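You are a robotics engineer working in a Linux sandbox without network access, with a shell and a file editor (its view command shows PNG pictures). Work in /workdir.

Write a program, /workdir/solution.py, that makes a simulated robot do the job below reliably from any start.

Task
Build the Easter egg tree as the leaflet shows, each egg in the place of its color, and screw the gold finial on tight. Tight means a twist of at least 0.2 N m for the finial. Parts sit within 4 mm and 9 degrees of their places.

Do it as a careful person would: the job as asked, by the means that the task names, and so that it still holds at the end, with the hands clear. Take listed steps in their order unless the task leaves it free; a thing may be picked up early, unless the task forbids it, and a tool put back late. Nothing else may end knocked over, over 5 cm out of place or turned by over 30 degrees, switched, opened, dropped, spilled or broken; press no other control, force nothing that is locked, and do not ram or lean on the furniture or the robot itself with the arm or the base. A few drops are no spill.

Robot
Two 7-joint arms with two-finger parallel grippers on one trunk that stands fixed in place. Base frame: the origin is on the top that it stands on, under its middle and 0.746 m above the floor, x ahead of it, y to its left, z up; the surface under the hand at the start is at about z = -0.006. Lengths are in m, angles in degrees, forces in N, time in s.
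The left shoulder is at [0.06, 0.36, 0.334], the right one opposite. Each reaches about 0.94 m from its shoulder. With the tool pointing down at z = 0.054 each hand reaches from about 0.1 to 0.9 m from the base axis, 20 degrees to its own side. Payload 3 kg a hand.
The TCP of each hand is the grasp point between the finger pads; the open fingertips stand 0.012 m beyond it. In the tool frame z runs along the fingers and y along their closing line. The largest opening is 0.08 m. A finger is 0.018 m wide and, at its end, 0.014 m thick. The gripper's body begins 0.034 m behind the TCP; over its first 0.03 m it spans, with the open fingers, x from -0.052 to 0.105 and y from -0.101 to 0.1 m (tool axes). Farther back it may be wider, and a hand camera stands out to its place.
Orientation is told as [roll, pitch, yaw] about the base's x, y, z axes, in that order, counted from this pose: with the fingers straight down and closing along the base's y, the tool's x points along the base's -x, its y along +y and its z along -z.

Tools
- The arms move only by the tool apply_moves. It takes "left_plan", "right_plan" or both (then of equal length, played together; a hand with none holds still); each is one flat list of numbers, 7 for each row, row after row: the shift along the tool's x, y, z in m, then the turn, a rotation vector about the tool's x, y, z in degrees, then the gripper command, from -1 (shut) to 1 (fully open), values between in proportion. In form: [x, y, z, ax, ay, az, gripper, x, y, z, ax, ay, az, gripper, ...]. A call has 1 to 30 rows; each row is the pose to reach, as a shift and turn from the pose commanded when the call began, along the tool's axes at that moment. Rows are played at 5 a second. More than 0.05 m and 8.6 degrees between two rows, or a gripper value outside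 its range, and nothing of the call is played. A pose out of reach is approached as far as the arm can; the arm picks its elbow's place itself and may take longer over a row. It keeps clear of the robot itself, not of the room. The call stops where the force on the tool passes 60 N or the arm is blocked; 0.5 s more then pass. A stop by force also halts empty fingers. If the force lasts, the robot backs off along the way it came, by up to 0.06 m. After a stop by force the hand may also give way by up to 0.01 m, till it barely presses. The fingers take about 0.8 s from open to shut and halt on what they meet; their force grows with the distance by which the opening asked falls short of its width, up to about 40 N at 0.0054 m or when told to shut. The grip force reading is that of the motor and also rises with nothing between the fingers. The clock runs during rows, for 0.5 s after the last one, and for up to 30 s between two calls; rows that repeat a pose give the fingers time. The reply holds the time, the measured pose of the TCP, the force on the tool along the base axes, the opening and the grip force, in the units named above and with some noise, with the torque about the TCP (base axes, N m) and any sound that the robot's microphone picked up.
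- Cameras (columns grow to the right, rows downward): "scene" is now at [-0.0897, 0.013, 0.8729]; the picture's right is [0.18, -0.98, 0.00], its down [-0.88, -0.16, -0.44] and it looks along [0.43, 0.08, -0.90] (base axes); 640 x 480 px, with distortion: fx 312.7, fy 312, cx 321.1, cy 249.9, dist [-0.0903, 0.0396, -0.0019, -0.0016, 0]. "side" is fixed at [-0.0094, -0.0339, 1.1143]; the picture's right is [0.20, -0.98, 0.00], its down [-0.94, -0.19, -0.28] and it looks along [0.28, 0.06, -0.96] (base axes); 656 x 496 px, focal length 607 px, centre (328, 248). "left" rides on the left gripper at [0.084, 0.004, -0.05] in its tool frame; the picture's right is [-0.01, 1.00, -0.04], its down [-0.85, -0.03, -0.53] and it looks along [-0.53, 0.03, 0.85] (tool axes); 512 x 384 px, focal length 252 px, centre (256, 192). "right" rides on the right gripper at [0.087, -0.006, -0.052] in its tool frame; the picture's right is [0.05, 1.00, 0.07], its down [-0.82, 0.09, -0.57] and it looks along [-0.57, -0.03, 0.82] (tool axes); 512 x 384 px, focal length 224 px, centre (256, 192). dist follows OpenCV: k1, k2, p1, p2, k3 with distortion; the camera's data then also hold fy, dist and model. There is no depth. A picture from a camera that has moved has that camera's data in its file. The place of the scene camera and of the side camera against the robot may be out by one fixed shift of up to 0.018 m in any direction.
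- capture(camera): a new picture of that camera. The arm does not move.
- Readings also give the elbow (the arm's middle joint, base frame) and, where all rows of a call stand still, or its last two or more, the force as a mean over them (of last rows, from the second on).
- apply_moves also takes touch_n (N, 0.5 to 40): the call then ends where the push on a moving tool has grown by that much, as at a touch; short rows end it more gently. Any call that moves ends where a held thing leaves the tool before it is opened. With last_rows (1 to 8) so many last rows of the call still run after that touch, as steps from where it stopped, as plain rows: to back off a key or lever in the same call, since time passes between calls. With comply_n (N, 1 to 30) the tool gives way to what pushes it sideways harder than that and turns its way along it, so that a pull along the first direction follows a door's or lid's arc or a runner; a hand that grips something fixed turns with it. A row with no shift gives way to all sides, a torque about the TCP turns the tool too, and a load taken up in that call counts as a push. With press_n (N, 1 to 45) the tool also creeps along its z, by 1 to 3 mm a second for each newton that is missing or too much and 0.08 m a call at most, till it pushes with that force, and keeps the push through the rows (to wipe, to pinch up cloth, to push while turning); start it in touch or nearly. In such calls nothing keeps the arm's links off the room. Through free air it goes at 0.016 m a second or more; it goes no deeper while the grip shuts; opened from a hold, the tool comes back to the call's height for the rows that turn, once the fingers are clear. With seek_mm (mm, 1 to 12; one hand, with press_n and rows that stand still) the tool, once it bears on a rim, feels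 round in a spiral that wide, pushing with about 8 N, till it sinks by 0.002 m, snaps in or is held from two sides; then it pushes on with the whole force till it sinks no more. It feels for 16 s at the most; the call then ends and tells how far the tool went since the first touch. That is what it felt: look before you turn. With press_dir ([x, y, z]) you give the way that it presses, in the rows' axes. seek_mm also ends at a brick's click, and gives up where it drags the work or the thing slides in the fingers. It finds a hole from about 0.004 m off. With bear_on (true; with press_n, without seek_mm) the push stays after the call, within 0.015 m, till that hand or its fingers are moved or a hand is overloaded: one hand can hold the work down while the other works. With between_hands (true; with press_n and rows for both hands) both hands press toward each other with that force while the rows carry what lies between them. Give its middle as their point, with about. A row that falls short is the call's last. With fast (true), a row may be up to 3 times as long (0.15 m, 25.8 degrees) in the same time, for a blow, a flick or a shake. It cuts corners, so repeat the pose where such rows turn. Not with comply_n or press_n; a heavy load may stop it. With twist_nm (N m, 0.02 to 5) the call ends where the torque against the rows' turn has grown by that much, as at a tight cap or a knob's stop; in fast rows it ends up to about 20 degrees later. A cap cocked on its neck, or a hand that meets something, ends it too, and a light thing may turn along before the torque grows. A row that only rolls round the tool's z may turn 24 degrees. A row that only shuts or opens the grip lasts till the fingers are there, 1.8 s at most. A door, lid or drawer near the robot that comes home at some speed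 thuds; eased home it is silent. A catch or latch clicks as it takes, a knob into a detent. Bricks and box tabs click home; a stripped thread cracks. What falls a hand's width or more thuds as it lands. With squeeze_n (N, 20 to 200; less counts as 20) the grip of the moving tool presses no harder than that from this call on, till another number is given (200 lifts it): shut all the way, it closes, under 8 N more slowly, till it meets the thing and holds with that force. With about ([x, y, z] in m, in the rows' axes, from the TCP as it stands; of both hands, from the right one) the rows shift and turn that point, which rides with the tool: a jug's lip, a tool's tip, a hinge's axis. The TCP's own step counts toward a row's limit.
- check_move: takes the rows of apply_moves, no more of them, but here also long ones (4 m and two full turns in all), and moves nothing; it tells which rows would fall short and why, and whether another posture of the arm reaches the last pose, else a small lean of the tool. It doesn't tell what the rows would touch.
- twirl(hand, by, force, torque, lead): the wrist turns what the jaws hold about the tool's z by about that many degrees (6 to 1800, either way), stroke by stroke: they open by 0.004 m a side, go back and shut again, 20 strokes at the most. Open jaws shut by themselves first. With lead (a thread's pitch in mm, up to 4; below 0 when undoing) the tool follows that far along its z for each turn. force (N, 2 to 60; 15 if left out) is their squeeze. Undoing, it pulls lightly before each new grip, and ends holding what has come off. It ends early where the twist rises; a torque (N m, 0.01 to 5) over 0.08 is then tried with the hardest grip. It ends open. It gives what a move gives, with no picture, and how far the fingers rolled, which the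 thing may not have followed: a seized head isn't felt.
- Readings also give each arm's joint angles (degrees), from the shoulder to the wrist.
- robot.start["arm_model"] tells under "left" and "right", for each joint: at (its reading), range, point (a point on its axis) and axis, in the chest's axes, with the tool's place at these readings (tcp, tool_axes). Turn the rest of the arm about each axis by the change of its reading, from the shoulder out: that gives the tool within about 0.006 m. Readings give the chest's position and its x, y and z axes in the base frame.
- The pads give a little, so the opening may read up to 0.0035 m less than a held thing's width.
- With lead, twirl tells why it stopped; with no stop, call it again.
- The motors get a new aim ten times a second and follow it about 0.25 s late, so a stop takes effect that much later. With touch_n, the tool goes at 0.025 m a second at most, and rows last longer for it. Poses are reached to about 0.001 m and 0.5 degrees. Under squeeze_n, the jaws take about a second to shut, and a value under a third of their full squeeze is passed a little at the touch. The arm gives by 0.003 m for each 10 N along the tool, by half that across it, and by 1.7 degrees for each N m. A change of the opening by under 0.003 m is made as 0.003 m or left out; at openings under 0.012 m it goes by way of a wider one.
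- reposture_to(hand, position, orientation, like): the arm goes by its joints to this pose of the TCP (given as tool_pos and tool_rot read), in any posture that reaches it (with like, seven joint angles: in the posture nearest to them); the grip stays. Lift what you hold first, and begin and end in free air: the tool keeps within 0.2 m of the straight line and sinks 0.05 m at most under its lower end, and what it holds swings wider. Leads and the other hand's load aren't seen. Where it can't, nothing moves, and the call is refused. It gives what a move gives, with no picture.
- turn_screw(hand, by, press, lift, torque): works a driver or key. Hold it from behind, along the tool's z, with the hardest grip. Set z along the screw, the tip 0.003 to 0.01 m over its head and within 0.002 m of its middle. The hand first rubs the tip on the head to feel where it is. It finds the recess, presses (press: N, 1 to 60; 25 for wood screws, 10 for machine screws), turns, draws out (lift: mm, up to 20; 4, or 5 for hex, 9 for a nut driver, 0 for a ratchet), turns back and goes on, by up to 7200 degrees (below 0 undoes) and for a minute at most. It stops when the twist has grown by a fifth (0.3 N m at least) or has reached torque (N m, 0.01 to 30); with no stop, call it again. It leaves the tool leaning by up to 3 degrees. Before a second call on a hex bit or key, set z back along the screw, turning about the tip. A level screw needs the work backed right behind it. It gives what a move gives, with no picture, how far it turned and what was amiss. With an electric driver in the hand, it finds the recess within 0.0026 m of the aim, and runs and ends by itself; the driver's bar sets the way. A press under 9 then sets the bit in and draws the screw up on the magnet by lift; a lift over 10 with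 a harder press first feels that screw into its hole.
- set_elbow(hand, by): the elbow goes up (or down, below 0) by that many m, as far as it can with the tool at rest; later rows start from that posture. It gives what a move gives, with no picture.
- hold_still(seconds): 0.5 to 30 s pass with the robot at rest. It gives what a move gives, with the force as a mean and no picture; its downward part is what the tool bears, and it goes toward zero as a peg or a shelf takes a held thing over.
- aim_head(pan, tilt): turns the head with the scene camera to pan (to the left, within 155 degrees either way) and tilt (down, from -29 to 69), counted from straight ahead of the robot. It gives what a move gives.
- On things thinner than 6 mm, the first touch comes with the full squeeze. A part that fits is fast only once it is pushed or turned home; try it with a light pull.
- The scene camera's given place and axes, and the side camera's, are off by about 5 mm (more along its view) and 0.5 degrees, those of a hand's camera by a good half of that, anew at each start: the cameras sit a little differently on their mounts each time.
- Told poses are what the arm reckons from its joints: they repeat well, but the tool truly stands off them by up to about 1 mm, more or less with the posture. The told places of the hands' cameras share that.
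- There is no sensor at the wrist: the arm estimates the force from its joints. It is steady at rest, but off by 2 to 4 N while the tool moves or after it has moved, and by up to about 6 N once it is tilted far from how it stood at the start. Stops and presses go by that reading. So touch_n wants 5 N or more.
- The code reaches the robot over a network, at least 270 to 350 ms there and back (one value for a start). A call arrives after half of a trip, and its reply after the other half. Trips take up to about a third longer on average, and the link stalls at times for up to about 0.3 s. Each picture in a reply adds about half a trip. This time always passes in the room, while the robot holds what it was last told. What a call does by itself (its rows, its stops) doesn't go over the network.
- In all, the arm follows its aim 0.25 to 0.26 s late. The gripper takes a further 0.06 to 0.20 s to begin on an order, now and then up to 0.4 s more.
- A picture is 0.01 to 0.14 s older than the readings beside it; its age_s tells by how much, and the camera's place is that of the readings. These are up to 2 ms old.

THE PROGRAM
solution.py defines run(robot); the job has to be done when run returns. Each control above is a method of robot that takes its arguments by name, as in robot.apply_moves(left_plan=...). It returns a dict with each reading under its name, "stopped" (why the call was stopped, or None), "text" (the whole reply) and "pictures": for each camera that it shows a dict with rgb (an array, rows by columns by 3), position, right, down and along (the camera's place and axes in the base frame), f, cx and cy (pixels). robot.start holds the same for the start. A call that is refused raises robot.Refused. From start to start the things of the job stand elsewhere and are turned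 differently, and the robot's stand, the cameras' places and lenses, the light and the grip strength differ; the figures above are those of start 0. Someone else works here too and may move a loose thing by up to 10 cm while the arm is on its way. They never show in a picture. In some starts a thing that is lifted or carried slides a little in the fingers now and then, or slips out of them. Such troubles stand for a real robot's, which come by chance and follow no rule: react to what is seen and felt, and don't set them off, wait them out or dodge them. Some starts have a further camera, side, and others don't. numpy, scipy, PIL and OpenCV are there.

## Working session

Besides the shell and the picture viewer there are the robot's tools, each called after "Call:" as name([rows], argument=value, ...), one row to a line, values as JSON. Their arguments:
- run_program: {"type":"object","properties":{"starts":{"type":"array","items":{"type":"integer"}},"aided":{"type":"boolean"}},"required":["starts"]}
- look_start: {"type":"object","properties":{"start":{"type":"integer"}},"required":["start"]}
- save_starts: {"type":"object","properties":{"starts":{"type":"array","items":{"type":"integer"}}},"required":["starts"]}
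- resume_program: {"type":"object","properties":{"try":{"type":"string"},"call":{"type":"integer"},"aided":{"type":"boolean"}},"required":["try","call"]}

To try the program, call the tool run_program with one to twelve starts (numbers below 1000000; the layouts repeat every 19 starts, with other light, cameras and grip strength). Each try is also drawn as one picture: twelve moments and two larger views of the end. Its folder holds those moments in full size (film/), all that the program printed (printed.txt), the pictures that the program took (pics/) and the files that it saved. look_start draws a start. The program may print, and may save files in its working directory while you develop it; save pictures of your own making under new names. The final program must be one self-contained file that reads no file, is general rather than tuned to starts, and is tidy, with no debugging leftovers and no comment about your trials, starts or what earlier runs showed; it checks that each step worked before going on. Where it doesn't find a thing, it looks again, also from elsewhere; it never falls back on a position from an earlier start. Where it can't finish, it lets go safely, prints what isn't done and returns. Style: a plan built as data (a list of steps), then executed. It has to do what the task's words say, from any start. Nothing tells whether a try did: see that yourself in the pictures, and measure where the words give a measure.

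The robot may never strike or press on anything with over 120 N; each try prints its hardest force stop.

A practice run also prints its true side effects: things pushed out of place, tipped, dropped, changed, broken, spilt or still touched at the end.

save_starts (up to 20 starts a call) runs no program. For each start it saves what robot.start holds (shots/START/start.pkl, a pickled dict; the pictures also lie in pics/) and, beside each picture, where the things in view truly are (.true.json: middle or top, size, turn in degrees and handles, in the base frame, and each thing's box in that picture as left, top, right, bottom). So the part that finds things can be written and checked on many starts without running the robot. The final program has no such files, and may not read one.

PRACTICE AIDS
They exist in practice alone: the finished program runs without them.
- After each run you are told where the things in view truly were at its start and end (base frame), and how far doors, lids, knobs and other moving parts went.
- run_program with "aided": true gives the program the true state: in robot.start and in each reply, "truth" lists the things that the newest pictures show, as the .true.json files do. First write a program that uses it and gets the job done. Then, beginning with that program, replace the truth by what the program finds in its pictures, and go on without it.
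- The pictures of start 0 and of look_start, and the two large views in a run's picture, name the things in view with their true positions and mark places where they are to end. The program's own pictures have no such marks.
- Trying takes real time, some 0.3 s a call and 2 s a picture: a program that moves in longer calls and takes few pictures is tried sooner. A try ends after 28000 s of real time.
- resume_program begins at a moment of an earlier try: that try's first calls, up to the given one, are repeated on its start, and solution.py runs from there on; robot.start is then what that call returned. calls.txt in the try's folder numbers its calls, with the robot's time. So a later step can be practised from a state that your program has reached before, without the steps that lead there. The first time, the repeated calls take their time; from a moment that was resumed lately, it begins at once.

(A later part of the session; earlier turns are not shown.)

```bash
cd /workdir && sed -n 245,272p src/p1_arm.py; cat src/p2_picture.py src/p3_shapes.py src/p4_fit.py
```

```text
FULL_OPENING = 0.08
TRUNK = np.vstack([chain((0, 0, -0.01), (0, 0, 0.03), 0.054, 0.01), chain((-0.01, 0, 0.05), (-0.01, 0, 0.3), 0.05, 0.02),
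                   chain((-0.02, 0, 0.3), (-0.12, 0, 0.9), 0.06, 0.04)])


class Arm:
    """Plans one arm's ways clear of the room, and plays them."""

    def __init__(self, robot, side):
        self.robot, self.side, self.sign = robot, side, 1 if side == "left" else -1
        self.linkage = Linkage(robot.start, side)
        self.told_mount = told_tool(robot.start, side).inv @ told_camera(robot.start["pictures"][side])
        self.mount = self.told_mount
        self.hand = Hand(self.mount, side)
        self.other = None
        self.surroundings = Obstacles
        self.load = NO_BALLS
        self.rest = np.radians([-8 if side == "left" else 6, -30, 0, 148, 0, 62, 0])
        self.parked = self.staying = False
        self.trail, self.failures = [], []
        self.read(robot.start)
        self.aim = self.tool
        self.grip = self.bite = self.width

    # -- readings

    def read(self, reply):
        self.reply = reply

# ---------------------------------------------------------------- pictures

class Picture:
    """A picture as from a pinhole camera, with that camera's place."""

    FAR = 9.0

    def __init__(self, data, pose, name):
        self.pose, self.name, self.f = pose, name, data["f"]
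        self.centre = np.array([data["cx"], data["cy"]]) - 0.5
        self.rgb = np.asarray(data["rgb"], np.float32)
        if np.any(data.get("dist", 0)):
            lens, pinhole = (np.array([[self.f, 0, self.centre[0]], [0, fy, self.centre[1]], [0, 0, 1]])
                             for fy in (data["fy"], self.f))
            self.rgb = cv2.undistort(self.rgb, lens, np.array(data["dist"]), None, pinhole)
        self.white = np.full(3, 255, np.float32)
        self.depths = np.zeros(self.rgb.shape[:2], np.float32)  # how far each pixel has a free view
        self.depths[3:-3, 3:-3] = self.FAR

    def project(self, points):
        local = self.pose.local(points)
        return self.centre + self.f * local[..., :2] / np.maximum(local[..., 2:], 1e-4)

    def cover(self, corners):
        """Marks what lies behind a convex body as not seen."""
        if len(corners):
            hull = cv2.convexHull(np.clip(self.project(corners), -9999, 9999).round().astype(np.int32))
            inside = cv2.polylines(cv2.fillConvexPoly(np.zeros(self.depths.shape, np.uint8), hull, 1), [hull], True, 1, 5) > 0
            self.depths[inside] = np.minimum(self.depths[inside], self.pose.local(corners)[:, 2].min())

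    def sample(self, uv):
        return resample(self.rgb, uv, cv2.INTER_LINEAR, cv2.BORDER_REPLICATE)

    def sees(self, uv, depth=FAR):
        return resample(self.depths, uv, cv2.INTER_NEAREST, cv2.BORDER_CONSTANT) >= depth


def resample(image, uv, kind, border):
    count = uv.size // 2
    grid = np.zeros((count // 64 + 1, 64, 2), np.float32)
    grid.reshape(-1, 2)[:count] = np.clip(uv, -9999, 9999).reshape(-1, 2)
    found = cv2.remap(image, grid, None, kind, borderMode=border).reshape(len(grid) * 64, -1)
    return found[:count].reshape(uv.shape[:-1] + image.shape[2:])


def lattice(pose, low, high, cell):
    """Points in a pose's x-y plane; the first index runs along x."""
    x, y = np.meshgrid(np.arange(low[0], high[0], cell), np.arange(low[1], high[1], cell), indexing="ij")
    return pose(np.stack([x, y, np.zeros_like(x)], -1))


def blend(pictures, points):
    """The median colour of each point over the pictures, white being 1, and how many of them see it."""
    layers = []
    for picture in pictures:
        uv = picture.project(points)
        layers.append(np.where(picture.sees(uv)[..., None], picture.sample(uv) / picture.white, 9).astype(np.float32))
    layers = np.sort(layers, axis=0)
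    count = (layers[..., :1] < 9).sum(0, keepdims=True)
    middle = sum(np.take_along_axis(layers, np.maximum(k, 0) // 2, 0)[0] for k in (count - 1, count)) / 2
    return middle * (count[0] > 0), count[0, ..., 0]


def paper_white(pictures, points):
    """The colour that the pictures give to the paper at these points."""
    colours, count = blend(pictures, points)
    colours = colours[(count > 0) & (colours.max(-1) < 0.96) & (colours.min(-1) > 0.2)]
    if len(colours) < 20:
        return pictures[0].white
    return pictures[0].white * np.median(colours / colours.mean(1, keepdims=True), axis=0)


def edge_grain(picture):
    """The direction of the edge at each pixel, as the cosine and sine of twice its angle; zero where there is none."""
    rgb = cv2.GaussianBlur(picture.rgb / picture.white, (0, 0), 0.7)
    across, down = (cv2.Sobel(rgb, -1, *order) / 8 for order in ((1, 0), (0, 1)))
    xx, yy, xy = (across ** 2).sum(-1), (down ** 2).sum(-1), (across * down).sum(-1)
    full = xx + yy + (0.06 * (0.15 + rgb.mean(-1))) ** 2
    return cv2.GaussianBlur(np.dstack([xx - yy, 2 * xy]) / full[..., None], (0, 0), 0.8) * (picture.depths == picture.FAR)[..., None]


def roundness(pictures, centres, radius):
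    """How well the pictures bear out a ball at each of these points."""
    total, weight = np.zeros(centres.shape[:-1]), np.full(centres.shape[:-1], 0.5)
    for picture in pictures:
        grain, uv, local = edge_grain(picture), picture.project(centres), picture.pose.local(centres)
        seen = picture.sees(uv) & (length(local) < 0.55)
        uv, depth, distance = uv[seen], local[seen][:, 2:], length(local[seen])
        outward = unit(uv - picture.centre)
        stretch = outward * (distance[:, None] / depth - 1)
        votes = [resample(grain, uv + picture.f * radius / depth * ((x, y) + stretch * (outward @ (x, y))[:, None]),
                          cv2.INTER_LINEAR, cv2.BORDER_CONSTANT) @ (x * x - y * y, 2 * x * y) for x, y, _ in circle(16)]
        steepness = (picture.pose.p[2] - centres[seen][:, 2]) / distance
        trust = np.minimum(1, (0.33 / distance) ** 2) * np.clip(2 * steepness - 0.6, 0, 1)
        total[seen] += trust * np.mean(votes, axis=0)
        weight[seen] += trust
    return total / weight


def locate_mat(picture, size):
    """The place of the blue mat in a picture from far above, and its contrast against the table."""
    cell, band, best = 4 * MM, 8, (-1, None)
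    for yaw in np.arange(-30, 30.1, 1.0):
        points = lattice(Pose(turn(EZ, yaw)), (0, -0.8), (0.85, 0.8), cell)
        red, _, blue = np.moveaxis(picture.sample(picture.project(points)), -1, 0)
        blueness = np.clip((blue - red) / (blue + red + 20), -0.15, 0.15)
        for scale in (0.94, 0.97, 1.0, 1.03, 1.06):
            inner = np.round(size[::-1] * scale / cell / 2).astype(int) * 2 + 1
            sizes = [inner + extra for extra in (-2 * band, 0, 2 * band)]
            sums = [cv2.boxFilter(blueness, -1, tuple(s.tolist()), normalize=False) for s in sizes]
            areas = np.diff([s.prod() for s in sizes])
            contrast = (sums[1] - sums[0]) / areas[0] - (sums[2] - sums[1]) / areas[1]
            at = np.unravel_index(np.argmax(contrast), contrast.shape)
            if contrast[at] > best[0]:
                best = contrast[at], Pose(turn(EZ, yaw), points[at])
    return best[::-1]


def track_print(pictures, sheet, size):
    """Finds the same printed details in several pictures of a sheet: (picture, detail, line of sight) rows."""
    points = lattice(sheet, (-size[0] / 2, 0), (size[0] / 2, size[1]), MM)
    sift, features = cv2.SIFT_create(900), []
    for picture in pictures:
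        uv = picture.project(points)
        flat = picture.sample(uv).mean(-1)
        flat = np.clip(flat * 200 / (cv2.blur(flat, (61, 61)) + 1), 0, 255).astype(np.uint8)
        spots, looks = sift.detectAndCompute(flat, picture.sees(uv).astype(np.uint8))
        features.append((np.array([spot.pt for spot in spots]).reshape(-1, 2), looks))
    main = int(np.argmax([len(places) for places, _ in features]))
    rows = []
    for k, (places, looks) in enumerate(features):
        pairs = cv2.BFMatcher().knnMatch(looks, features[main][1], k=2) if len(places) > 20 else []
        pairs = np.array([(a.queryIdx, a.trainIdx) for a, b in pairs if a.distance < 0.8 * b.distance])
        if len(pairs) < 20:
            continue
        agree = cv2.findHomography(places[pairs[:, 0]], features[main][0][pairs[:, 1]], cv2.RANSAC, 1.2)[1].ravel() > 0
        if agree.sum() >= 20:
            found = places[pairs[agree, 0], ::-1] * MM - [size[0] / 2, 0]
            sights = pictures[k].pose.local(sheet(np.c_[found, np.zeros(len(found))]))
            rows.append(np.c_[np.full(len(found), k), pairs[agree, 1], sights])
    return np.vstack([np.zeros((0, 5)), *rows])


def calibrate(pictures, sheet, size):
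    """How the hand cameras truly sit, from pictures of a flat printed sheet.

    Gives each camera's correction, the doubt that is left in it, and the sheet's true plane."""
    rows = track_print(pictures, sheet, size)
    view, detail = rows[:, :2].astype(int).T
    count = np.bincount(detail)

    def unpack(x):
        return dict(zip(SIDES, x[:12].reshape(2, 6))), sheet.nudged([0, 0, *x[12:], 0])

    def scatter(x):
        corrections, plane = unpack(x)
        R, p = stacked([plane.inv @ picture.pose.nudged(corrections[picture.name]) for picture in pictures])
        sights = np.einsum("nij,nj->ni", R[view], rows[:, 2:])
        hits = p[view, :2] - sights[:, :2] * (p[view, 2:] / sights[:, 2:])
        misses = [(hit - np.bincount(detail, hit)[detail] / count[detail]) / hit.std() for hit in hits.T]
        return np.r_[np.concatenate(misses) / 0.004, x / np.repeat([0.006, 0.012, 0.006, 0.012, 0.2], 3)]

    solved = least_squares(scatter, np.zeros(15), loss="soft_l1", x_scale=MM)
    doubts = np.sqrt(np.diag(np.linalg.inv(solved.jac.T @ solved.jac)))
    corrections, plane = unpack(solved.x)
    return corrections, {side: doubt[:3].max() for side, doubt in unpack(doubts)[0].items()}, plane


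# ---------------------------------------------------------------- the kit's shapes

def circle(count, phase=0.0):
    angles = (np.arange(count) + phase) * 2 * np.pi / count
    return np.stack([np.cos(angles), np.sin(angles), np.zeros(count)], 1)


def lathe(profile, at=(0, 0, 0), count=48):
    """Points on a round body, from (radius, height) pairs."""
    return np.vstack([circle(count) * radius + height * EZ for radius, height in profile]) + at


def rounded(profile, count=30):
    profile = np.array(profile, float)
    run = np.r_[0, np.cumsum(length(np.diff(profile, axis=0)))]
    return CubicSpline(run, profile)(np.linspace(0, run[-1], count))


OUTLINE, PALE, DARK = 0, 1, -1


def ring_mark(radius, height, normal, sense, beyond, count):
    """A circular edge on a surface with this (outward, upward) normal: rows of point, direction, normal and what lies beyond."""
    around = circle(count)
    return np.c_[around * radius + height * EZ, sense * np.cross(EZ, around), unit(around * normal[0] + normal[1] * EZ),
                 np.full(count, beyond)]


def square_mark(half, height, facing):
    """The rim of a square hole."""
    return np.array([[*((out + along * share) * half + height * EZ), *(-facing * along), *(facing * EZ), DARK]
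                     for out, along in zip(circle(4), circle(4, 1)) for share in np.linspace(-0.6, 0.6, 4)])


def ball_ring(radius, height, size, count, at=(0, 0, 0)):
    return np.c_[circle(count) * radius + height * EZ + at, np.full(count, size)]


class Shape:
    """A rigid form: convex pieces in layers from back to front, edges on its surface, and balls that fill it."""

    def __init__(self, kind, layers, marks, balls, unit_length, peg=(0, 0, 0)):
        self.kind = kind
        self.pieces = [(rank, piece * unit_length) for rank, layer in enumerate(layers) for piece in layer]
        self.marks = np.vstack([np.zeros((0, 10)), *marks]) * np.repeat([unit_length, 1], [3, 7])
        self.balls = np.vstack([NO_BALLS, *balls]) * unit_length
        self.skin = np.vstack([piece for _, piece in self.pieces])
        self.reach, self.radius, self.top = self.skin.max(0)
        self.foot = -self.skin[:, 2].min()
        self.waist = self.skin[self.skin[:, 1] > 0.99 * self.radius, 2].mean()
        self.peg = np.array(peg) * unit_length

    def depth_below(self, R):
        """How far the shape reaches under its origin when it is turned like this."""
        return -(self.skin @ R[2]).min()

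    def edges(self, picture, pose, spacing=2.5):
        """The edges in view: points on the shape, their pixels, outward normals there, and their sorts."""
        seen = picture.pose.inv @ pose
        hulls = [(rank, Hull(piece, seen, picture)) for rank, piece in self.pieces]
        hulls = [(rank, hull) for rank, hull in hulls if len(hull.corners) > 2]
        groups = [(rank, hull, *hull.spread(spacing), OUTLINE) for rank, hull in hulls]
        points, along, normals, sorts = np.split(self.marks, [3, 6, 9], axis=1)
        facing = (unit(seen.inv.p - points) * normals).sum(1) > 0.3
        step = unit(picture.project(pose(points + 1e-4 * along)) - picture.project(pose(points)))
        groups.append((0.5, None, points[facing], step[facing, ::-1] * [-1, 1], sorts[facing, 0]))
        found = []
        for rank, own, points, normals, sorts in groups:
            uv = picture.project(pose(points))
            keep = picture.sees(uv, np.abs(seen(points)[:, 2]) + 5 * MM)
            for other_rank, other in hulls:
                if other is not own and other_rank >= rank:
                    keep &= other.outside(uv) > 1.0
            found.append(np.c_[points, uv, normals, np.full(len(uv), sorts)][keep])
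        found = np.vstack(found)
        return found[:, :3], found[:, 3:5], found[:, 5:7], found[:, 7]


def squared(shape, hold):
    """A shape's pose in the tool's axes, once the fingers have pressed it straight and to their middle."""
    axis = hold.x if shape.kind == "branch" else hold.z
    turned = Pose(swing(axis, axis * (1, 0, 1))) @ hold
    return Pose(turned.R, turned.p * (1, 0, 1))


class Hull:
    """The outline of a convex piece in a picture."""

    def __init__(self, piece, seen, picture):
        local = seen(piece)
        ahead = local[:, 2] > 0.015
        uv = picture.centre + picture.f * local[ahead, :2] / local[ahead, 2:]
        order = cv2.convexHull(uv.astype(np.float32), returnPoints=False).ravel() if len(uv) > 2 else []
        self.points, self.depths, self.corners = piece[ahead][order], local[ahead, 2][order], uv[order]
        self.sides = np.roll(self.corners, -1, 0) - self.corners
        self.normals = unit(self.sides[:, ::-1] * [1, -1])

    def outside(self, uv):
        return (uv @ self.normals.T - (self.corners * self.normals).sum(1)).max(1)

    def spread(self, spacing):
        lengths = length(self.sides)
        run = np.cumsum(lengths)
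        at = np.arange(spacing / 2, run[-1], max(spacing, run[-1] / 600))
        side = np.searchsorted(run, at)
        after = (side + 1) % len(run)
        rest = (run[side] - at) / lengths[side]
        weights = np.stack([rest / self.depths[side], (1 - rest) / self.depths[after]])[..., None]
        return (weights[0] * self.points[side] + weights[1] * self.points[after]) / weights.sum(0), self.normals[side]


class Kit:
    """The parts' forms, drawn in mm, at the size that the kit is found to have."""

    MAT = (331.5, 822.4, 8)
    PEG_RADII = (126.7, 103.9, 76.55, 56.25)
    COLLAR, PITCH, POST, STUD, BAR, PEG = 48, 38, 198, 208, 10, 10
    EGG = ((10.3, -16), (13.9, -10), (15.6, -4), (15.9, 2), (15.2, 9), (12.4, 17), (8.7, 23), (3.5, 27.4), (0, 28.6))
    BEAD = ((9.3, -14), (13.5, -8), (15.3, 0), (13.5, 8), (9.3, 14))
    FINIAL = ((15, 8.3), (14, 15), (10.6, 21), (6.5, 25), (0, 28.5))

    def __init__(self, scale):
        self.scale, self.mm = scale, scale * MM
        corner = np.array(self.MAT[:2]) / 2
        sheet = [(x, y, 0) for x in np.linspace(-1, 1, 15) * corner[0] for y in np.linspace(-1, 1, 35) * corner[1]]
        self.mat = Shape("mat", [[np.array(sheet)]], [], [], self.mm)
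        self.stand = self.draw_stand()
        self.branches = [self.draw_branch(radius) for radius in self.PEG_RADII]
        egg = rounded(self.EGG)
        stripes = [ring_mark(np.interp(z, *egg.T[::-1]), z, (1, z / 35), sense, PALE, 30)
                   for z, sense in ((-1, -1), (1.8, 1), (7, -1), (9.8, 1))]
        self.egg = Shape("egg", [[lathe(egg)]], stripes + [ring_mark(3.3, -16, (0, -1), 1, DARK, 12)],
                         [[(0, 0, -1, 15.6), (0, 0, 6, 15.3), (0, 0, 16, 12.3)]], self.mm)
        self.bead = Shape("bead", [[lathe(rounded(self.BEAD))]],
                          [ring_mark(6.55, 14 * up, (0, up), -up, DARK, 24) for up in (-1, 1)], [[(0, 0, 0, 15.5)]], self.mm)
        self.finial = Shape("finial", [[lathe([(12.1, -18), (15, -14), *rounded(self.FINIAL, 18)])]],
                            [ring_mark(4.9, -18, (0, -1), 1, DARK, 14)], [[(0, 0, -5, 15.5), (0, 0, 4, 15), (0, 0, 12, 14.8)]], self.mm)

    def draw_stand(self):
        section = np.array([out * 4.95 + np.cross(EZ, out) * aside for out in circle(4) for aside in (-4, 4)])
        post = [section + height * EZ for height in np.linspace(self.COLLAR, self.POST - 4, 12)]
        layers = [[lathe([(78.1, 0), (78.1, 15.5), (70.9, 23.4)], count=96)], [lathe([(16.8, 34), (16.8, self.COLLAR)])],
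                  [np.vstack(post + [0.78 * section + self.POST * EZ])],
                  [lathe([(3.85, self.POST), (3.85, self.STUD - 1.2), (2.85, self.STUD)])]]
        balls = [ball_ring(radius, height, 12, int(radius * 0.55)) for radius, height in ((67, 11), (53, 15), (38, 18), (23, 21))]
        balls += [chain((0, 0, 20), (0, 0, 33), 18), chain((0, 0, 50), (0, 0, 202), 6.6)]
        return Shape("stand", layers, [], balls, self.mm)

    def draw_branch(self, radius):
        top, ends = self.BAR / 2, [(-radius, 0, 0), (radius, 0, 0)]
        bar = np.array(list(itertools.product(np.linspace(-radius, radius, 25), (-9.1, 9.1), (-top, top))))
        discs = [lathe([(size, -top), (size, top)], at) for size, at in zip((14.1, 14.1, 16.1), [*ends, (0, 0, 0)])]
        pegs = [lathe([(3, top), (3, top + self.PEG - 1.5), (2.1, top + self.PEG)], at, 24) for at in ends]
        balls = [chain((-radius, aside, 0), (radius, aside, 0), 6, 7) for aside in (-3.7, 3.7)]
        balls += [ball_ring(size, 0, 6, 9, at) for size, at in zip((8.6, 8.6, 10), [*ends, (0, 0, 0)])]
        balls += [chain(at + 7 * EZ, at + 12 * EZ, 3.4) for at in ends]
        holes = [square_mark(5.4, up * top, up) for up in (-1, 1)]
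        return Shape("branch", [[bar, *discs], pegs], holes, balls, self.mm, peg=(radius, 0, top))

# ---------------------------------------------------------------- fitting a shape to pictures

def tint(rgb):
    """A colour without its brightness: a point in a plane, with grey at the origin. White is 1 in rgb."""
    return rgb @ np.array([[1, 0], [-0.5, 0.866], [-0.5, -0.866]], np.float32) / (rgb.sum(-1, keepdims=True) + 0.08)


def likeness(tints, colour):
    """How well tints agree with a colour, which shade deepens and light bleaches."""
    depth = np.clip(tints @ unit(colour), 0.7 * length(colour), 2.5 * length(colour))
    return np.exp(-0.5 * ((tints - depth[..., None] * unit(colour)) ** 2).sum(-1) / (0.05 + 0.25 * depth) ** 2)


def hue_gap(a, b):
    return abs(wrap(heading(a) - heading(b)))


def colour_name(colour):
    hues = {"pink": -20, "yellow": 50, "green": 135, "blue": -150, "purple": -85}
    return min(hues, key=lambda name: hue_gap(colour, level(hues[name])))


def ball_colour(pictures, centre, radius):
    """The tint that the pictures show on a ball."""
    disc, found = np.vstack([circle(12) * radius * share for share in (0.3, 0.55, 0.75)]), [np.zeros((1, 3))]
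    for picture in pictures:
        uv = picture.project(Pose(swing(EZ, centre - picture.pose.p), centre)(disc))
        found.append((picture.sample(uv) / picture.white)[picture.sees(uv)])
    return np.median(tint(np.vstack(found)), axis=0)


def hidden_by(balls, eye, points):
    """Which points lie behind any of the balls."""
    if not len(balls) or not len(points):
        return np.zeros(len(points), bool)
    offsets, radii = balls[:, :3] - eye, balls[:, 3]
    along = unit(points - eye) @ offsets.T
    crossed = (offsets ** 2).sum(1) - along ** 2 < radii ** 2
    return (crossed & (along > 0) & (along < length(points - eye)[:, None])).any(1)


class Traces:
    """The edges that the pictures show across a shape's expected edges, within so many pixels."""

    def __init__(self, shape, pose, pictures, reach, colour, hiders):
        steps, rows = np.arange(-np.ceil(reach) - 2, np.ceil(reach) + 2.1, 0.5), []
        for k, picture in enumerate(pictures):
            points, uv, normals, sorts = shape.edges(picture, pose)
            clear = ~hidden_by(hiders, picture.pose.p, pose(points))
            points, uv, normals = points[clear], uv[clear], normals[clear]
            across = uv[:, None] + steps[:, None] * normals[:, None]
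            colours = sum(picture.sample(across + aside * normals[:, None, ::-1] * [1, -1]) for aside in (-1, 0, 1))
            local = picture.pose.local(pose(points))
            planes = np.c_[normals, -(normals * local[:, :2]).sum(1) / local[:, 2]] @ picture.pose.R.T * picture.f / local[:, 2:]
            rows.append((points, planes, colours / 3 / picture.white, np.full(len(uv), k), sorts[clear]))
        self.points, self.planes, colours, self.view, self.sorts = (np.concatenate(part) for part in zip(*rows))
        self.places = pose(self.points)
        slope = length(colours[:, 2:] - colours[:, :-2])
        before, here, after = slope[:, 2:-4], slope[:, 3:-3], slope[:, 4:-2]
        self.offsets = steps[4:-4] + np.clip(0.25 * (after - before) / np.maximum(2 * here - before - after, 1e-9), -0.25, 0.25)
        contrast = here / (0.15 + colours[:, 4:-4].mean(-1))
        self.merits = contrast ** 2 / (contrast ** 2 + 0.08 ** 2) * (here >= before) * (here > after)
        paleness = colours.min(-1)
        self.merits *= (paleness[:, 5:-3] - paleness[:, 3:-5]) * self.sorts[:, None] >= 0
        if colour is not None:
            outline = self.sorts == OUTLINE
            alike = likeness(tint(colours[outline]), colour)
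            self.merits[outline] *= np.minimum(1, 0.3 + alike[:, :-8]) * (1 - 0.35 * alike[:, 8:])

    def moved(self, places):
        """How many pixels each edge moves outward when its point goes to a new place."""
        return ((places - self.places) * self.planes).sum(1)

    def pulls(self, places, blur):
        """For each edge, how many pixels off the pictures have it, and how sure that is."""
        misses = self.offsets - self.moved(places)[:, None]
        weights = self.merits ** 2 * np.exp(-0.5 * (misses / blur[:, None]) ** 2)
        total = weights.sum(1)
        return (weights * misses).sum(1) / (total + 1e-9), total / (total + 0.1)

    def agreement(self, places):
        misses = self.offsets - self.moved(places)[:, None]
        return (self.merits * np.exp(-0.5 * (misses / 0.7) ** 2)).max(1, initial=0)


@dataclass
class Fit:
    pose: Pose
    support: float = 0.0  # the share of the shape's edges that the pictures bear out
    by_view: np.ndarray = None
    count: int = 0
    stretch: float = 1.0

    def evidence(self):
        return self.count * (self.support - 0.3)


def leeway(shift, degrees, stretch=0.0):
    """How far a shape may be off: in mm along the three axes, in degrees about them, and in size."""
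    return np.r_[np.broadcast_to(shift, 3) * MM, np.radians(np.broadcast_to(degrees, 3)), stretch] + 1e-9


def fit(shape, guess, pictures, spread, colour=None, hiders=NO_BALLS, pivot=None):
    """Moves a shape till its edges lie on those in the pictures; the spread is along and about the pivot's axes."""
    pivot = pivot or Pose(p=guess.p)
    change, pose, blur_share = np.zeros(7), guess, 1.0

    def effects(traces):
        levers = pose(traces.points) - pivot(change[:3])
        return np.c_[traces.planes @ pivot.R, np.cross(levers, traces.planes) @ pivot.R,
                     (traces.points @ pose.R.T * traces.planes).sum(1)] * spread

    traces = Traces(shape, pose, pictures, 2, colour, hiders) if pictures else None
    for last in (False, False, False, True):
        if traces is None or len(traces.points) < 12:
            return Fit(guess, by_view=np.full(len(pictures), np.nan))
        widest = np.percentile(length(effects(traces)), 90) * blur_share
        traces = Traces(shape, pose, pictures, np.clip(2.2 * widest, 2, 30), colour, hiders)
        for _ in range(5):
            jacobian = effects(traces)
            blur = np.clip(length(jacobian) * blur_share, 0.5, 14)
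            misses, sure = traces.pulls(pose(traces.points * (1 + change[6])), blur)
            weighted = jacobian.T * (sure / (4 * blur ** 2))
            change += spread * np.linalg.solve(weighted @ jacobian + np.eye(7), weighted @ misses - change / spread)
            pose = pivot.nudged(change) @ pivot.inv @ guess
            blur_share *= 0.6 if last else 0.84
    agreement = traces.agreement(pose(traces.points * (1 + change[6])))
    counts = np.bincount(traces.view, minlength=len(pictures))
    by_view = np.bincount(traces.view, agreement, len(pictures)) / np.where(counts < 10, np.nan, counts)
    return Fit(pose, agreement.sum() / max(len(agreement), 12), by_view, len(agreement), 1 + change[6])
```

```bash
cd /workdir && cat src/p5_bench.py src/p6_eyes.py
```

```text
# ---------------------------------------------------------------- the bench

WHITE, WOOD, GOLD = np.zeros(2), 0.13 * level(36)[:2], 0.3 * level(46)[:2]


@dataclass(eq=False)
class Thing:
    name: str
    shape: Shape
    colour: np.ndarray = None
    pose: Pose = None
    state: str = "lost"  # or "loose", "held", "built", "gone"
    doubted_at: np.ndarray = None

    @property
    def kind(self):
        return self.shape.kind

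    @property
    def upright(self):
        return self.pose.z[2] > 0.95

    def balls(self):
        return placed(self.pose, self.shape.balls)

    def doubt(self, even_again=False):
        """Has it looked for anew, unless that was done at this very spot before. Tells whether it now counts as lost."""
        if even_again or self.doubted_at is None or length(self.pose.p - self.doubted_at) > 4 * MM:
            self.state, self.doubted_at = "lost", self.pose.p
        return self.state == "lost"


class Bench:
    """What is known of the work place. The furniture is kept clear of by its distance from the mat."""

    SHEET = np.array([0.42, 0.30])
    TABLE = np.array([(-0.44, -0.61), (0.395, 0.62)])

    def __init__(self, kit, mat):
        self.sheet = mat @ Pose(turn(EY, -60) @ turn(EZ, -90), (0.183, 0, -0.004))
        self.things = []
        self.surveyed = False
        self.lay_out(kit, mat)

    def lay_out(self, kit, mat):
        self.kit, self.mat, self.half_mat = kit, mat, np.array(Kit.MAT) * kit.mm * (0.5, 0.5, 1)
        self.stand = Thing("stand", kit.stand, pose=mat @ Pose(p=35 * kit.mm * EX), state="built")

    def ground(self):
        half = self.half_mat
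        plates = [Box((-0.13, side * 0.26, -0.03), (0.14, side * 0.46, 0)) for side in (-1, 1)]
        return Obstacles([Box((-1, -1, -1), (1, 2, -half[2]), self.mat), Box(-half, half * (1, 1, 0), self.mat), *plates])

    def furniture(self):
        mm, (_, right), (far, _) = self.kit.mm, *self.TABLE
        boxes = [Box(low, high, self.mat) for low, high in (
            ((far, -1, -1), (1, 2, 2)), ((-1, -1, -1), (1, right, 2)),
            ((far - 0.225, -1, 0.645), (1, 2, 2)), ((far - 0.095, -1, 0.545), (1, 2, 2)))]
        doubt = 0 if self.surveyed else 0.02
        wide, high = self.SHEET * (0.5, 1) + (2 * doubt, 0)
        boxes.append(Box((-wide, -0.004, -0.12), (wide, high, doubt), self.sheet))
        rim = [(-wide, 0, -0.003), (-wide, high, -0.003), (wide, high, -0.003), (wide, 0, -0.003)]
        balls = [placed(self.sheet, chain(a, b, 0.005, 0.01)) for a, b in zip(rim, rim[1:])]
        holders = [chain((-85, y, 6), (145, y, 6), 6, 7) for y in (205, 287)]
        holders += [(-115, y, 5, 6) for y in (-105, -35, 35, 105)]
        holders += [(x, y, 6, 4.5) for x in (23, 102) for y in (-182, -246, -310, -374)]
        return Obstacles(boxes, balls + [placed(self.mat, np.vstack(holders) * mm)])

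    def having(self, *states):
        return [thing for thing in [self.stand, *self.things] if thing.state in states]

    def balls(self, without=()):
        return np.vstack([NO_BALLS] + [thing.balls() for thing in self.having("loose", "built") if thing not in without])

    def obstacles(self, without=(), ground=True):
        found = self.furniture() + Obstacles(balls=[self.balls(without)]) + (self.ground() if ground else Obstacles())
        if not self.surveyed:
            found += Obstacles(balls=[swollen(self.stand.balls(), 0.02)])
        if not self.surveyed or self.having("lost"):
            found += Obstacles([Box((-1, -1, -1), (1, 1, 0.05), self.mat)])
        return found

    def floor(self, points):
        """The height of the mat or the table under each point."""
        half = self.half_mat
        return self.mat.p[2] - half[2] * (np.abs(self.mat.local(points)[..., :2]) > half[:2]).any(-1)

    def move_tree(self, shift=0.0, yaw=0.0):
        post = self.stand.pose.p
        for thing in self.having("built"):
            thing.pose = thing.pose.turned_about(post, turn(EZ, yaw)).shifted(shift)


# ---------------------------------------------------------------- telling what the pictures show

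class Finder:
    """Finds and measures things in pictures, and keeps the bench's record up to date."""

    SURE = 0.38  # the support from which a thing counts as seen

    def __init__(self, bench, robot_balls):
        self.bench, self.robot_balls = bench, robot_balls

    def hiders(self, without=()):
        return np.vstack([self.robot_balls, self.bench.balls(without)])

    def views_of(self, point, pictures, without=(), count=4):
        """The nearest of the pictures that have a point in plain view."""
        hiders, point = self.hiders(without), point[None]
        clear = [picture for picture in pictures
                 if picture.sees(picture.project(point))[0] and not hidden_by(hiders, picture.pose.p, point)[0]]
        return sorted(clear, key=lambda picture: length(picture.pose.p - point[0]))[:count]

    def fit(self, thing, pictures, spread, guess=None, pivot=None):
        return fit(thing.shape, guess or thing.pose, pictures, spread, thing.colour, self.hiders([thing]), pivot)

    def measure_mat(self, pictures):
        """Gives the kit its size, and the mat and the stand their places; tells whether that worked."""
        bench = self.bench
        colour = np.median(tint(blend(pictures, lattice(bench.mat, (-0.12, -0.35), (0.12, 0.35), 0.01))[0]), axis=(0, 1))
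        best, kit = Fit(bench.mat), bench.kit
        for scale in (0.96, 0.92, 1.0, 1.04, 0.88):
            found = best
            for spread in leeway((12, 12, 6), (0, 0, 1), 0.02), leeway(3, (0, 0, 0.4), 0.006):
                found = fit(Kit(scale).mat, found.pose, pictures, spread, colour)
                scale *= found.stretch
            if found.support > best.support:
                best, kit = found, Kit(scale)
        bench.lay_out(kit, best.pose)
        stand = self.fit(bench.stand, pictures, leeway((4, 4, 2), 0))
        bench.mat.p[2], bench.stand.pose = stand.pose.p[2], stand.pose
        return min(best.support, stand.support) > self.SURE

    def read_leaflet(self, pictures):
        """From the view from above: for each branch, its heading and the colours at its two ends. None if unread."""
        sheet, cell, drawn_at, shrink = self.bench.sheet, 0.8 * MM, np.array([0.103, 0.047]), 0.284 * MM
        low = drawn_at - (0.13, 0.06)
        colours, _ = blend(self.views_of(sheet((*drawn_at, 0)), pictures, count=5), lattice(sheet, low, 2 * drawn_at - low, cell))
        colours = cv2.GaussianBlur(colours, (0, 0), 1.5)
        tints, cells = tint(colours / np.percentile(colours, 80)), np.indices(colours.shape[:2]).transpose(1, 2, 0)
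        vivid = np.minimum(length(tints), 0.15)

        def shown(image, offsets):
            return np.array([resample(image, (cells + offset[:2] * shrink / cell)[..., ::-1], cv2.INTER_LINEAR,
                                      cv2.BORDER_CONSTANT) for offset in offsets])

        between = np.vstack([circle(4, phase) for phase in (0.35, 0.5, 0.65)])
        disc = shown(colours.mean(-1), between * 88).mean(0) - shown(colours.mean(-1), between * 68).mean(0)
        middle = np.unravel_index(np.argmax(disc), disc.shape)
        if disc[middle] < 0.3 * np.percentile(colours, 80):
            return None
        self.bench.sheet = sheet.shifted(sheet.x * (low[0] + middle[0] * cell - drawn_at[0]))
        layouts = [[first + 90 * (k % 2) for k in range(len(Kit.PEG_RADII))] for first in (0, 90)]
        dots = [[end * radius * level(yaw) for radius, yaw in zip(Kit.PEG_RADII, yaws) for end in (1, -1)] for yaws in layouts]
        clearness = [shown(vivid, offsets)[:, middle[0], middle[1]] for offsets in dots]
        best = int(np.argmax(np.mean(clearness, axis=1)))
        if clearness[best].min() < 0.05:
            return None
        return list(zip(layouts[best], shown(tints, dots[best])[:, middle[0], middle[1]].reshape(-1, 2, 2)))

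    def round_spots(self, pictures, height):
        """(centre, pictures of it, tint) for each round outline that no known thing accounts for."""
        bench, radius = self.bench, self.bench.kit.bead.radius
        centres = lattice(bench.mat, *bench.TABLE, 2.5 * MM)
        centres[..., 2] = bench.floor(centres) + height * bench.kit.mm
        score = roundness(pictures, centres, radius)
        peaks = (score == cv2.dilate(score, np.ones((13, 13)))) & (score > 0.15)
        found = centres[peaks][np.argsort(-score[peaks])]
        found = found[(Obstacles(balls=[bench.balls()]).gap(found) > 0.4 * radius) & (box_gap(bench.furniture().boxes, found) > -0.015)]
        views = [self.views_of(centre, pictures) for centre in found[:60]]
        return [(centre, seen, ball_colour(seen, centre, radius)) for centre, seen in zip(found, views) if seen]

    def recognise(self, shape, centre, views, colour, without=()):
        """The way of standing or lying in which a round shape fits best at a spot."""
        hiders = self.hiders(without)

        def lying(yaw, lean):
            guess = Pose(turn(EZ, yaw) @ turn(EY, lean), centre) @ Pose(p=-shape.waist * EZ)
            return fit(shape, guess, views, leeway((3, 3, 2), (10, 10, 20)), colour, hiders)

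        standing = max((fit(shape, Pose(p=centre + shift - shape.waist * EZ), views, leeway((3, 3, 2.5), 0), colour, hiders)
                        for shift in (0, *6 * MM * circle(5))), key=Fit.evidence)
        best = max((lying(yaw, 95) for yaw in range(0, 180 if shape.kind == "bead" else 360, 45)), key=Fit.evidence)
        best = max(best, lying(0, 0), *(lying(heading(best.pose.z) + flip, 60) for flip in (0, 180)), key=Fit.evidence)
        if abs(best.pose.z[2]) > 0.8 and standing.evidence() > 0.6 * best.evidence():
            return standing
        return max(standing, best, key=Fit.evidence)

    def find_branches(self, spots, pictures):
        """A branch shows as white round ends and a white round middle."""
        ends = [centre for centre, _, colour in spots if length(colour) < 0.06]
        for thing in [thing for thing in self.bench.having("lost") if thing.kind == "branch"]:
            radius, fits = thing.shape.peg[0], []
            for a, b in itertools.combinations(ends, 2):
                middles = [middle for middle, span in (((a + b) / 2, 2), (a, 1), (b, 1)) if abs(length(b - a) - span * radius) < 8 * MM]
                for middle in middles:
                    guess = Pose(turn(EZ, heading(b - a)) @ turn(EY, angle_between(b - a, EZ) - 90), middle)
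                    bar, views = guess(np.linspace(-radius * EX, radius * EX, 16)), self.views_of(middle, pictures, count=5)
                    if views and np.mean(length(tint(blend(views, bar)[0])) < 0.05) > 0.7:
                        fits += [self.fit(thing, views, leeway((3, 3, 5), (6, 3, 2)), guess @ Pose(turn(EX, roll)), guess)
                                 for roll in (0, 180)]
            found = max(fits, key=Fit.evidence, default=None)
            if found and found.support > self.SURE + 0.1:
                thing.pose, thing.state = found.pose, "loose"

    def find_round_things(self, spots):
        things = [thing for thing in self.bench.things if thing.kind != "branch"]
        lost = [thing for thing in things if thing.state == "lost"]
        taken, wanted = Obstacles(balls=[self.bench.balls()]), list(lost)
        merits, fits, furniture = np.zeros((len(lost), len(spots))), {}, self.bench.furniture()
        for k, (centre, views, colour) in enumerate(spots):
            alike = [thing for thing in things if hue_gap(thing.colour, colour) < 28 and length(colour) > 0.3 * length(thing.colour)]
            afloat = (taken + furniture + self.bench.ground()).gap(centre[None])[0] > 24 * MM
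            if not set(alike) & set(wanted) or taken.gap(centre[None])[0] < 6 * MM or afloat:
                continue
            fits[k] = {shape: self.recognise(shape, centre, views, colour) for shape in {thing.shape for thing in alike}}
            shape, best = max(fits[k].items(), key=lambda pair: pair[1].evidence())
            in_furniture = (box_gap(furniture.boxes, best.pose(shape.balls[:, :3])) - shape.balls[:, 3]).min() < -6 * MM
            if best.support > self.SURE and best.evidence() > 12 and not in_furniture:
                taken += Obstacles(balls=[placed(best.pose, shape.balls)])
                match = next((thing for thing in wanted if thing in alike and thing.shape is shape), None)
                wanted = [thing for thing in wanted if thing is not match]
                evidence = np.array([fits[k][thing.shape].evidence() if thing in alike else 0 for thing in lost])
                merits[:, k] = evidence * (evidence > 0.6 * best.evidence()) * evidence / best.evidence()
        for row, k in zip(*linear_sum_assignment(-merits)):
            if merits[row, k] > 0:
                thing, found = lost[row], fits[k][lost[row].shape]
                thing.pose = found.pose
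                if found.evidence() > 25 and np.sum(found.by_view > self.SURE) > 1:
                    thing.state, thing.colour = "loose", spots[k][2]

    def find_lost(self, pictures, heights=(16,)):
        """Looks for all lost things in these pictures, their middles so many mm above the floor."""
        spots = []
        for height in heights:
            if self.bench.having("lost"):
                spots.append(self.round_spots(pictures, height))
                self.find_branches(sum(spots, []), pictures)
                self.find_round_things(spots[-1])
        return not self.bench.having("lost")

    def look_again(self, thing, picture):
        """Measures a loose thing anew; it is lost if the picture shows its place without it. Tells whether it is still there."""
        degrees = 1 if thing.kind == "branch" else 0 if thing.upright else (0.7, 0.7, 3)
        found = max((self.fit(thing, [picture], leeway((mm, mm, 0.8), degrees)) for mm in (3, 1)), key=Fit.evidence)
        if found.support > self.SURE:
            thing.pose = found.pose
        elif found.count > 20:
            thing.doubt(even_again=found.support < self.SURE / 2)
        return thing.state == "loose"

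    def check_neighbours(self, thing, picture):
        """Notices when things near this one are no longer where they were."""
        for other in self.bench.having("loose"):
            if other is not thing and length(other.pose.p - picture.pose.p) < 0.25 and self.views_of(other.pose.p, [picture], [other]):
                found = self.fit(other, [picture], leeway(2, 1))
                if found.count > 40 and found.support < 0.25:
                    other.state = "lost"

    def in_hand(self, thing, picture, tool):
        """Measures how a thing sits in the fingers, and blanks it out of the picture. Tells whether it was made out."""
        pivot = Pose(tool.R, tool.p if thing.kind == "branch" else thing.pose(thing.shape.waist * EZ))
        colour = None if thing.kind == "branch" else thing.colour
        found = fit(thing.shape, thing.pose, [picture], leeway((1, 0.3, 0.7), (0.4, 0.7, 0.4)), colour, pivot=pivot)
        degrees, pitches = (2, 7, 2), (-42, -21, 0, 21, 42)
        if thing.kind == "branch":
            degrees, pitches = (1, 4, 0.5), (-26, -16, -6, 0, 6, 16)
        elif thing.kind != "bead" and angle_between(thing.pose.z, picture.pose.p - pivot.p) < 25:
            degrees, pitches = 0.5, (0,)  # seen from its tip, it shows nothing of how it is turned
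        guesses = [thing.pose.turned_about(pivot.p, turn(tool.y, pitch)).shifted(tool.R @ (x, 0, z) * MM)
                   for pitch in pitches for x, z in ((0, 0), (5, 0), (-5, 0), (0, 5))]
        guesses.append(tool @ squared(thing.shape, tool.inv @ thing.pose))
        fits = [fit(thing.shape, guess, [picture], leeway((2.5, 0.4, 2.5), degrees), colour, pivot=pivot) for guess in guesses]
        better = [slid for slid in fits if slid.support - found.support > 0.05 + min(slid.pose.angle_to(thing.pose), 24) / 200]
        found = max(better, key=Fit.evidence, default=found)
        if found.support > self.SURE:
            thing.pose = found.pose
        for _, piece in thing.shape.pieces:
            points = thing.pose(piece)
            picture.cover(points[picture.pose.local(points)[:, 2] > 0.01])
        return found.support > self.SURE

# ---------------------------------------------------------------- looking

def cheapest(options, *judges, near_enough=0.6):
    """The best (cost, result) among (cost, details...) options. Each judge in turn gives a further (cost, result) or None."""
    queue = sorted((cost, k, 0, None) for k, (cost, *_) in enumerate(options))
    while queue and np.isfinite(queue[0][0]):
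        cost, k, stage, result = heapq.heappop(queue)
        if stage == len(judges):
            return cost + near_enough, result
        verdict = judges[stage](*options[k][1:])
        if verdict:
            heapq.heappush(queue, (cost + verdict[0] - near_enough * (stage + 1 == len(judges)), k, stage + 1, verdict[1]))
    return None


class Eyes:
    """Brings the cameras to where they see what is needed."""

    SIGHT = unit((0, -0.17, 1))
    SHEET_VIEWS = (  # the point on the sheet, distance, yaw, slope, roll
        ((-0.06, 0.17), 0.24, -35, 42, 0), ((0, 0.16), 0.34, 0, 50, -65), ((0.1, 0.08), 0.19, 10, 50, 0),
        ((0.04, 0.19), 0.2, 35, 35, 0), ((0, 0.16), 0.3, 0, 50, 65))
    SWEEP = ((-0.24, 0.1), (-0.16, 0.27), (-0.12, 0.42), (0.12, 0.42), (0.16, 0.27), (0.08, 0.12))  # on one side of the mat
    OUTSKIRTS = ((-0.35, 0.15), (-0.28, 0.54), (0, 0.54), (0.3, 0.5), (0.32, 0.28))

    def __init__(self, robot, arms):
        self.robot, self.arms = robot, arms
        self.bench = self.finder = None
        self.whites = {}

    def capture(self, arm):
        data = self.robot.capture(camera=arm.side)["pictures"][arm.side]
        tool = told_camera(data) @ arm.told_mount.inv
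        picture = Picture(data, tool @ arm.mount, arm.side)
        picture.white = self.whites.get(arm.side, picture.white)
        arm.tool = tool
        for box in Hand.fingers(arm.width) + arm.hand.body[:1]:
            picture.cover(tool(box.corners))
        return picture

    def aiming(self, arm, point, distance, yaw, slope, roll=0.0):
        """The tool's pose from which its camera has a point well in view."""
        sight = arm.mount.R @ self.SIGHT
        R = tool_axes(yaw, slope - np.degrees(np.arcsin(sight[2]))) @ turn(sight, roll)
        return Pose(R, point - R @ (arm.mount.p + distance * sight))

    def view_from(self, point, options):
        """Goes to the best of these (cost, arm, pose) vantages and gives a list of the picture from there; empty if there is none."""
        obstacles = self.bench.obstacles()

        def judge(arm, pose):
            if arm.hand_gaps(*stacked([pose]), obstacles, arm.width, arm.load).min() < 0.015:
                return None
            eye = pose(arm.mount.p)
            line = np.linspace(eye, point + 0.04 * unit(eye - point), 12)
            hidden = (obstacles + arm.robot_obstacles()).gap(line).min() < 0.008
            found = arm.posture_for([pose], obstacles)
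            return found and (found[0] + 3 * hidden, (arm, pose, found[1]))

        for _ in range(3):
            best = cheapest(options, judge)
            if best is None:
                break
            arm, pose, q = best[1]
            try:
                arm.travel(q)
                return [self.capture(arm)]
            except Trouble as trouble:
                print("Looking from elsewhere:", trouble)
                options = [option for option in options if option[1] is not arm or option[2].angle_to(pose) > 25]
        return []

    def look_at(self, point, distance, slope=65, yaw=None, arms=None):
        """A picture of a point, about so far off and so steeply down, and along yaw if that is given."""
        options = []
        for arm in arms or self.arms:
            aside = 0.8 * max(0.0, -arm.sign * point[1] / 0.2) + 0.3 * arm.parked
            for turned, steeper, farther in itertools.product(range(-180, 180, 20), (0, -15, 15, 30), (0, 0.06, 0.14)):
                cost = aside + abs(steeper) / 25 + farther * 12 + (abs(turned) / 400 if yaw is None else abs(turned) / 20)
                options.append((cost, arm, self.aiming(arm, point, distance + farther, (yaw or 0) + turned, slope + steeper)))
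        return self.view_from(point, options)

    def find_mat(self):
        kit = Kit(0.96)
        for pan, tilt in (None, None), (0, 62), (15, 55), (-15, 55):
            if pan is not None:
                self.robot.aim_head(pan=pan, tilt=tilt)
            data = self.robot.capture(camera="scene")["pictures"]["scene"]
            mat, contrast = locate_mat(Picture(data, told_camera(data), "scene"), np.array(Kit.MAT[:2]) * kit.mm)
            if contrast > 0.05:
                self.bench = Bench(kit, mat)
                self.finder = Finder(self.bench, swollen(fixed_parts(self.arms), -0.01))
                for arm in self.arms:
                    arm.surroundings = self.bench.obstacles
                return
        raise Trouble("the mat is not in sight")

    def sheet_pictures(self, arm):
        sheet, pictures = self.bench.sheet, []
        for at, distance, yaw, slope, roll in self.SHEET_VIEWS:
            point = sheet((*at, 0))
            options = [(4 * (1 - share) + steeper / 20 + farther * 15, arm,
                        self.aiming(arm, point, distance + farther, heading(-sheet.z) + share * yaw, slope + steeper, share * roll))
                       for share in (1, 0.8, 0.6) for steeper in (0, 8, 16) for farther in (0, 0.04, 0.08)]
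            pictures += self.view_from(point, options)
        return pictures

    def sweep(self, arm, spots, distance=0.3):
        return [picture for x, y in spots for picture in self.look_at(self.bench.mat((x, arm.sign * y, 0)), distance, 70, arms=[arm])]

    def round_tree(self, arm, height, distance, slope, yaws):
        point, ahead = self.bench.stand.pose(height * EZ), heading(self.bench.mat.x)
        return [picture for yaw in yaws for picture in self.look_at(point, distance, slope, ahead - arm.sign * yaw, [arm])]

    def survey(self):
        """Looks over the bench, learns how the hand cameras sit, and measures the kit. Gives the pictures."""
        self.find_mat()
        bench, pictures = self.bench, []
        for distance in 0.3, 0.24:
            for arm in self.arms[::-1]:
                pictures += self.sweep(arm, self.SWEEP, distance) + self.sheet_pictures(arm)
                pictures += self.round_tree(arm, 0.16, 0.16, 45, (20, 70))
            corrections, doubts, bench.sheet = calibrate(pictures, bench.sheet, bench.SHEET)
            if max(doubts.values()) < 0.3 * MM:
                break
        else:
            raise Trouble("the hand cameras do not see enough of the leaflet")
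        paper = lattice(bench.sheet, (-0.17, 0.02), (0.17, 0.28), 6 * MM)
        for arm in self.arms:
            own = [picture for picture in pictures if picture.name == arm.side]
            arm.mount, self.whites[arm.side] = arm.mount.nudged(corrections[arm.side]), paper_white(own, paper)
            for picture in own:
                picture.pose, picture.white = picture.pose.nudged(corrections[arm.side]), self.whites[arm.side]
        if not self.finder.measure_mat(pictures):
            pictures += [picture for arm in self.arms for picture in self.sweep(arm, self.SWEEP, 0.22)]
            if not self.finder.measure_mat(pictures):
                raise Trouble("the stand is not found on the mat")
        return pictures

    def read_leaflet(self, pictures):
        for yaw in 0, 30, -30, None:
            layout = self.finder.read_leaflet(pictures)
            if layout:
                self.bench.surveyed = True
                return layout
            if yaw is not None:
                pictures = self.look_at(self.bench.sheet((0.1, 0.05, 0)), 0.2, 55, heading(-self.bench.sheet.z) + yaw)
        raise Trouble("the leaflet cannot be read")

    def further_looks(self):
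        """Lists of new pictures: of where lost things were last seen or glimpsed, and of ever more of the bench."""
        sweeps = [lambda arm: self.sweep(arm, self.SWEEP, 0.25), lambda arm: self.sweep(arm, self.OUTSKIRTS),
                  lambda arm: self.round_tree(arm, 0.02, 0.28, 40, (0, 50, 100))]
        sweeps, visited = list(itertools.product(sweeps, sorted(self.arms, key=lambda arm: arm.parked))), []
        while True:
            hints = [np.r_[thing.pose.p[:2], self.bench.mat.p[2]] for thing in self.bench.having("lost") if thing.pose]
            hints = [hint for hint in hints if all(length(hint - other) > 0.02 for other in visited)]
            if hints and len(visited) < 8:
                visited.append(hints[0])
                for yaws in (-40, 40), (-120, 120):
                    yield [picture for yaw in yaws for picture in self.look_at(hints[0], 0.26, 70, yaw)]
            elif sweeps:
                sweep, arm = sweeps.pop(0)
                yield sweep(arm)
            else:
                return

    def search(self):
        """Looks on till all lost things are found. What stays unseen is given up."""
        pictures = []
        if self.bench.having("lost"):
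            for more in self.further_looks():
                pictures += more
                if pictures and self.finder.find_lost(pictures, (16, 28, 42)):
                    return
        for thing in self.bench.having("lost"):
            print(f"A {thing.name} is nowhere to be seen.")
            thing.state = "gone"
```

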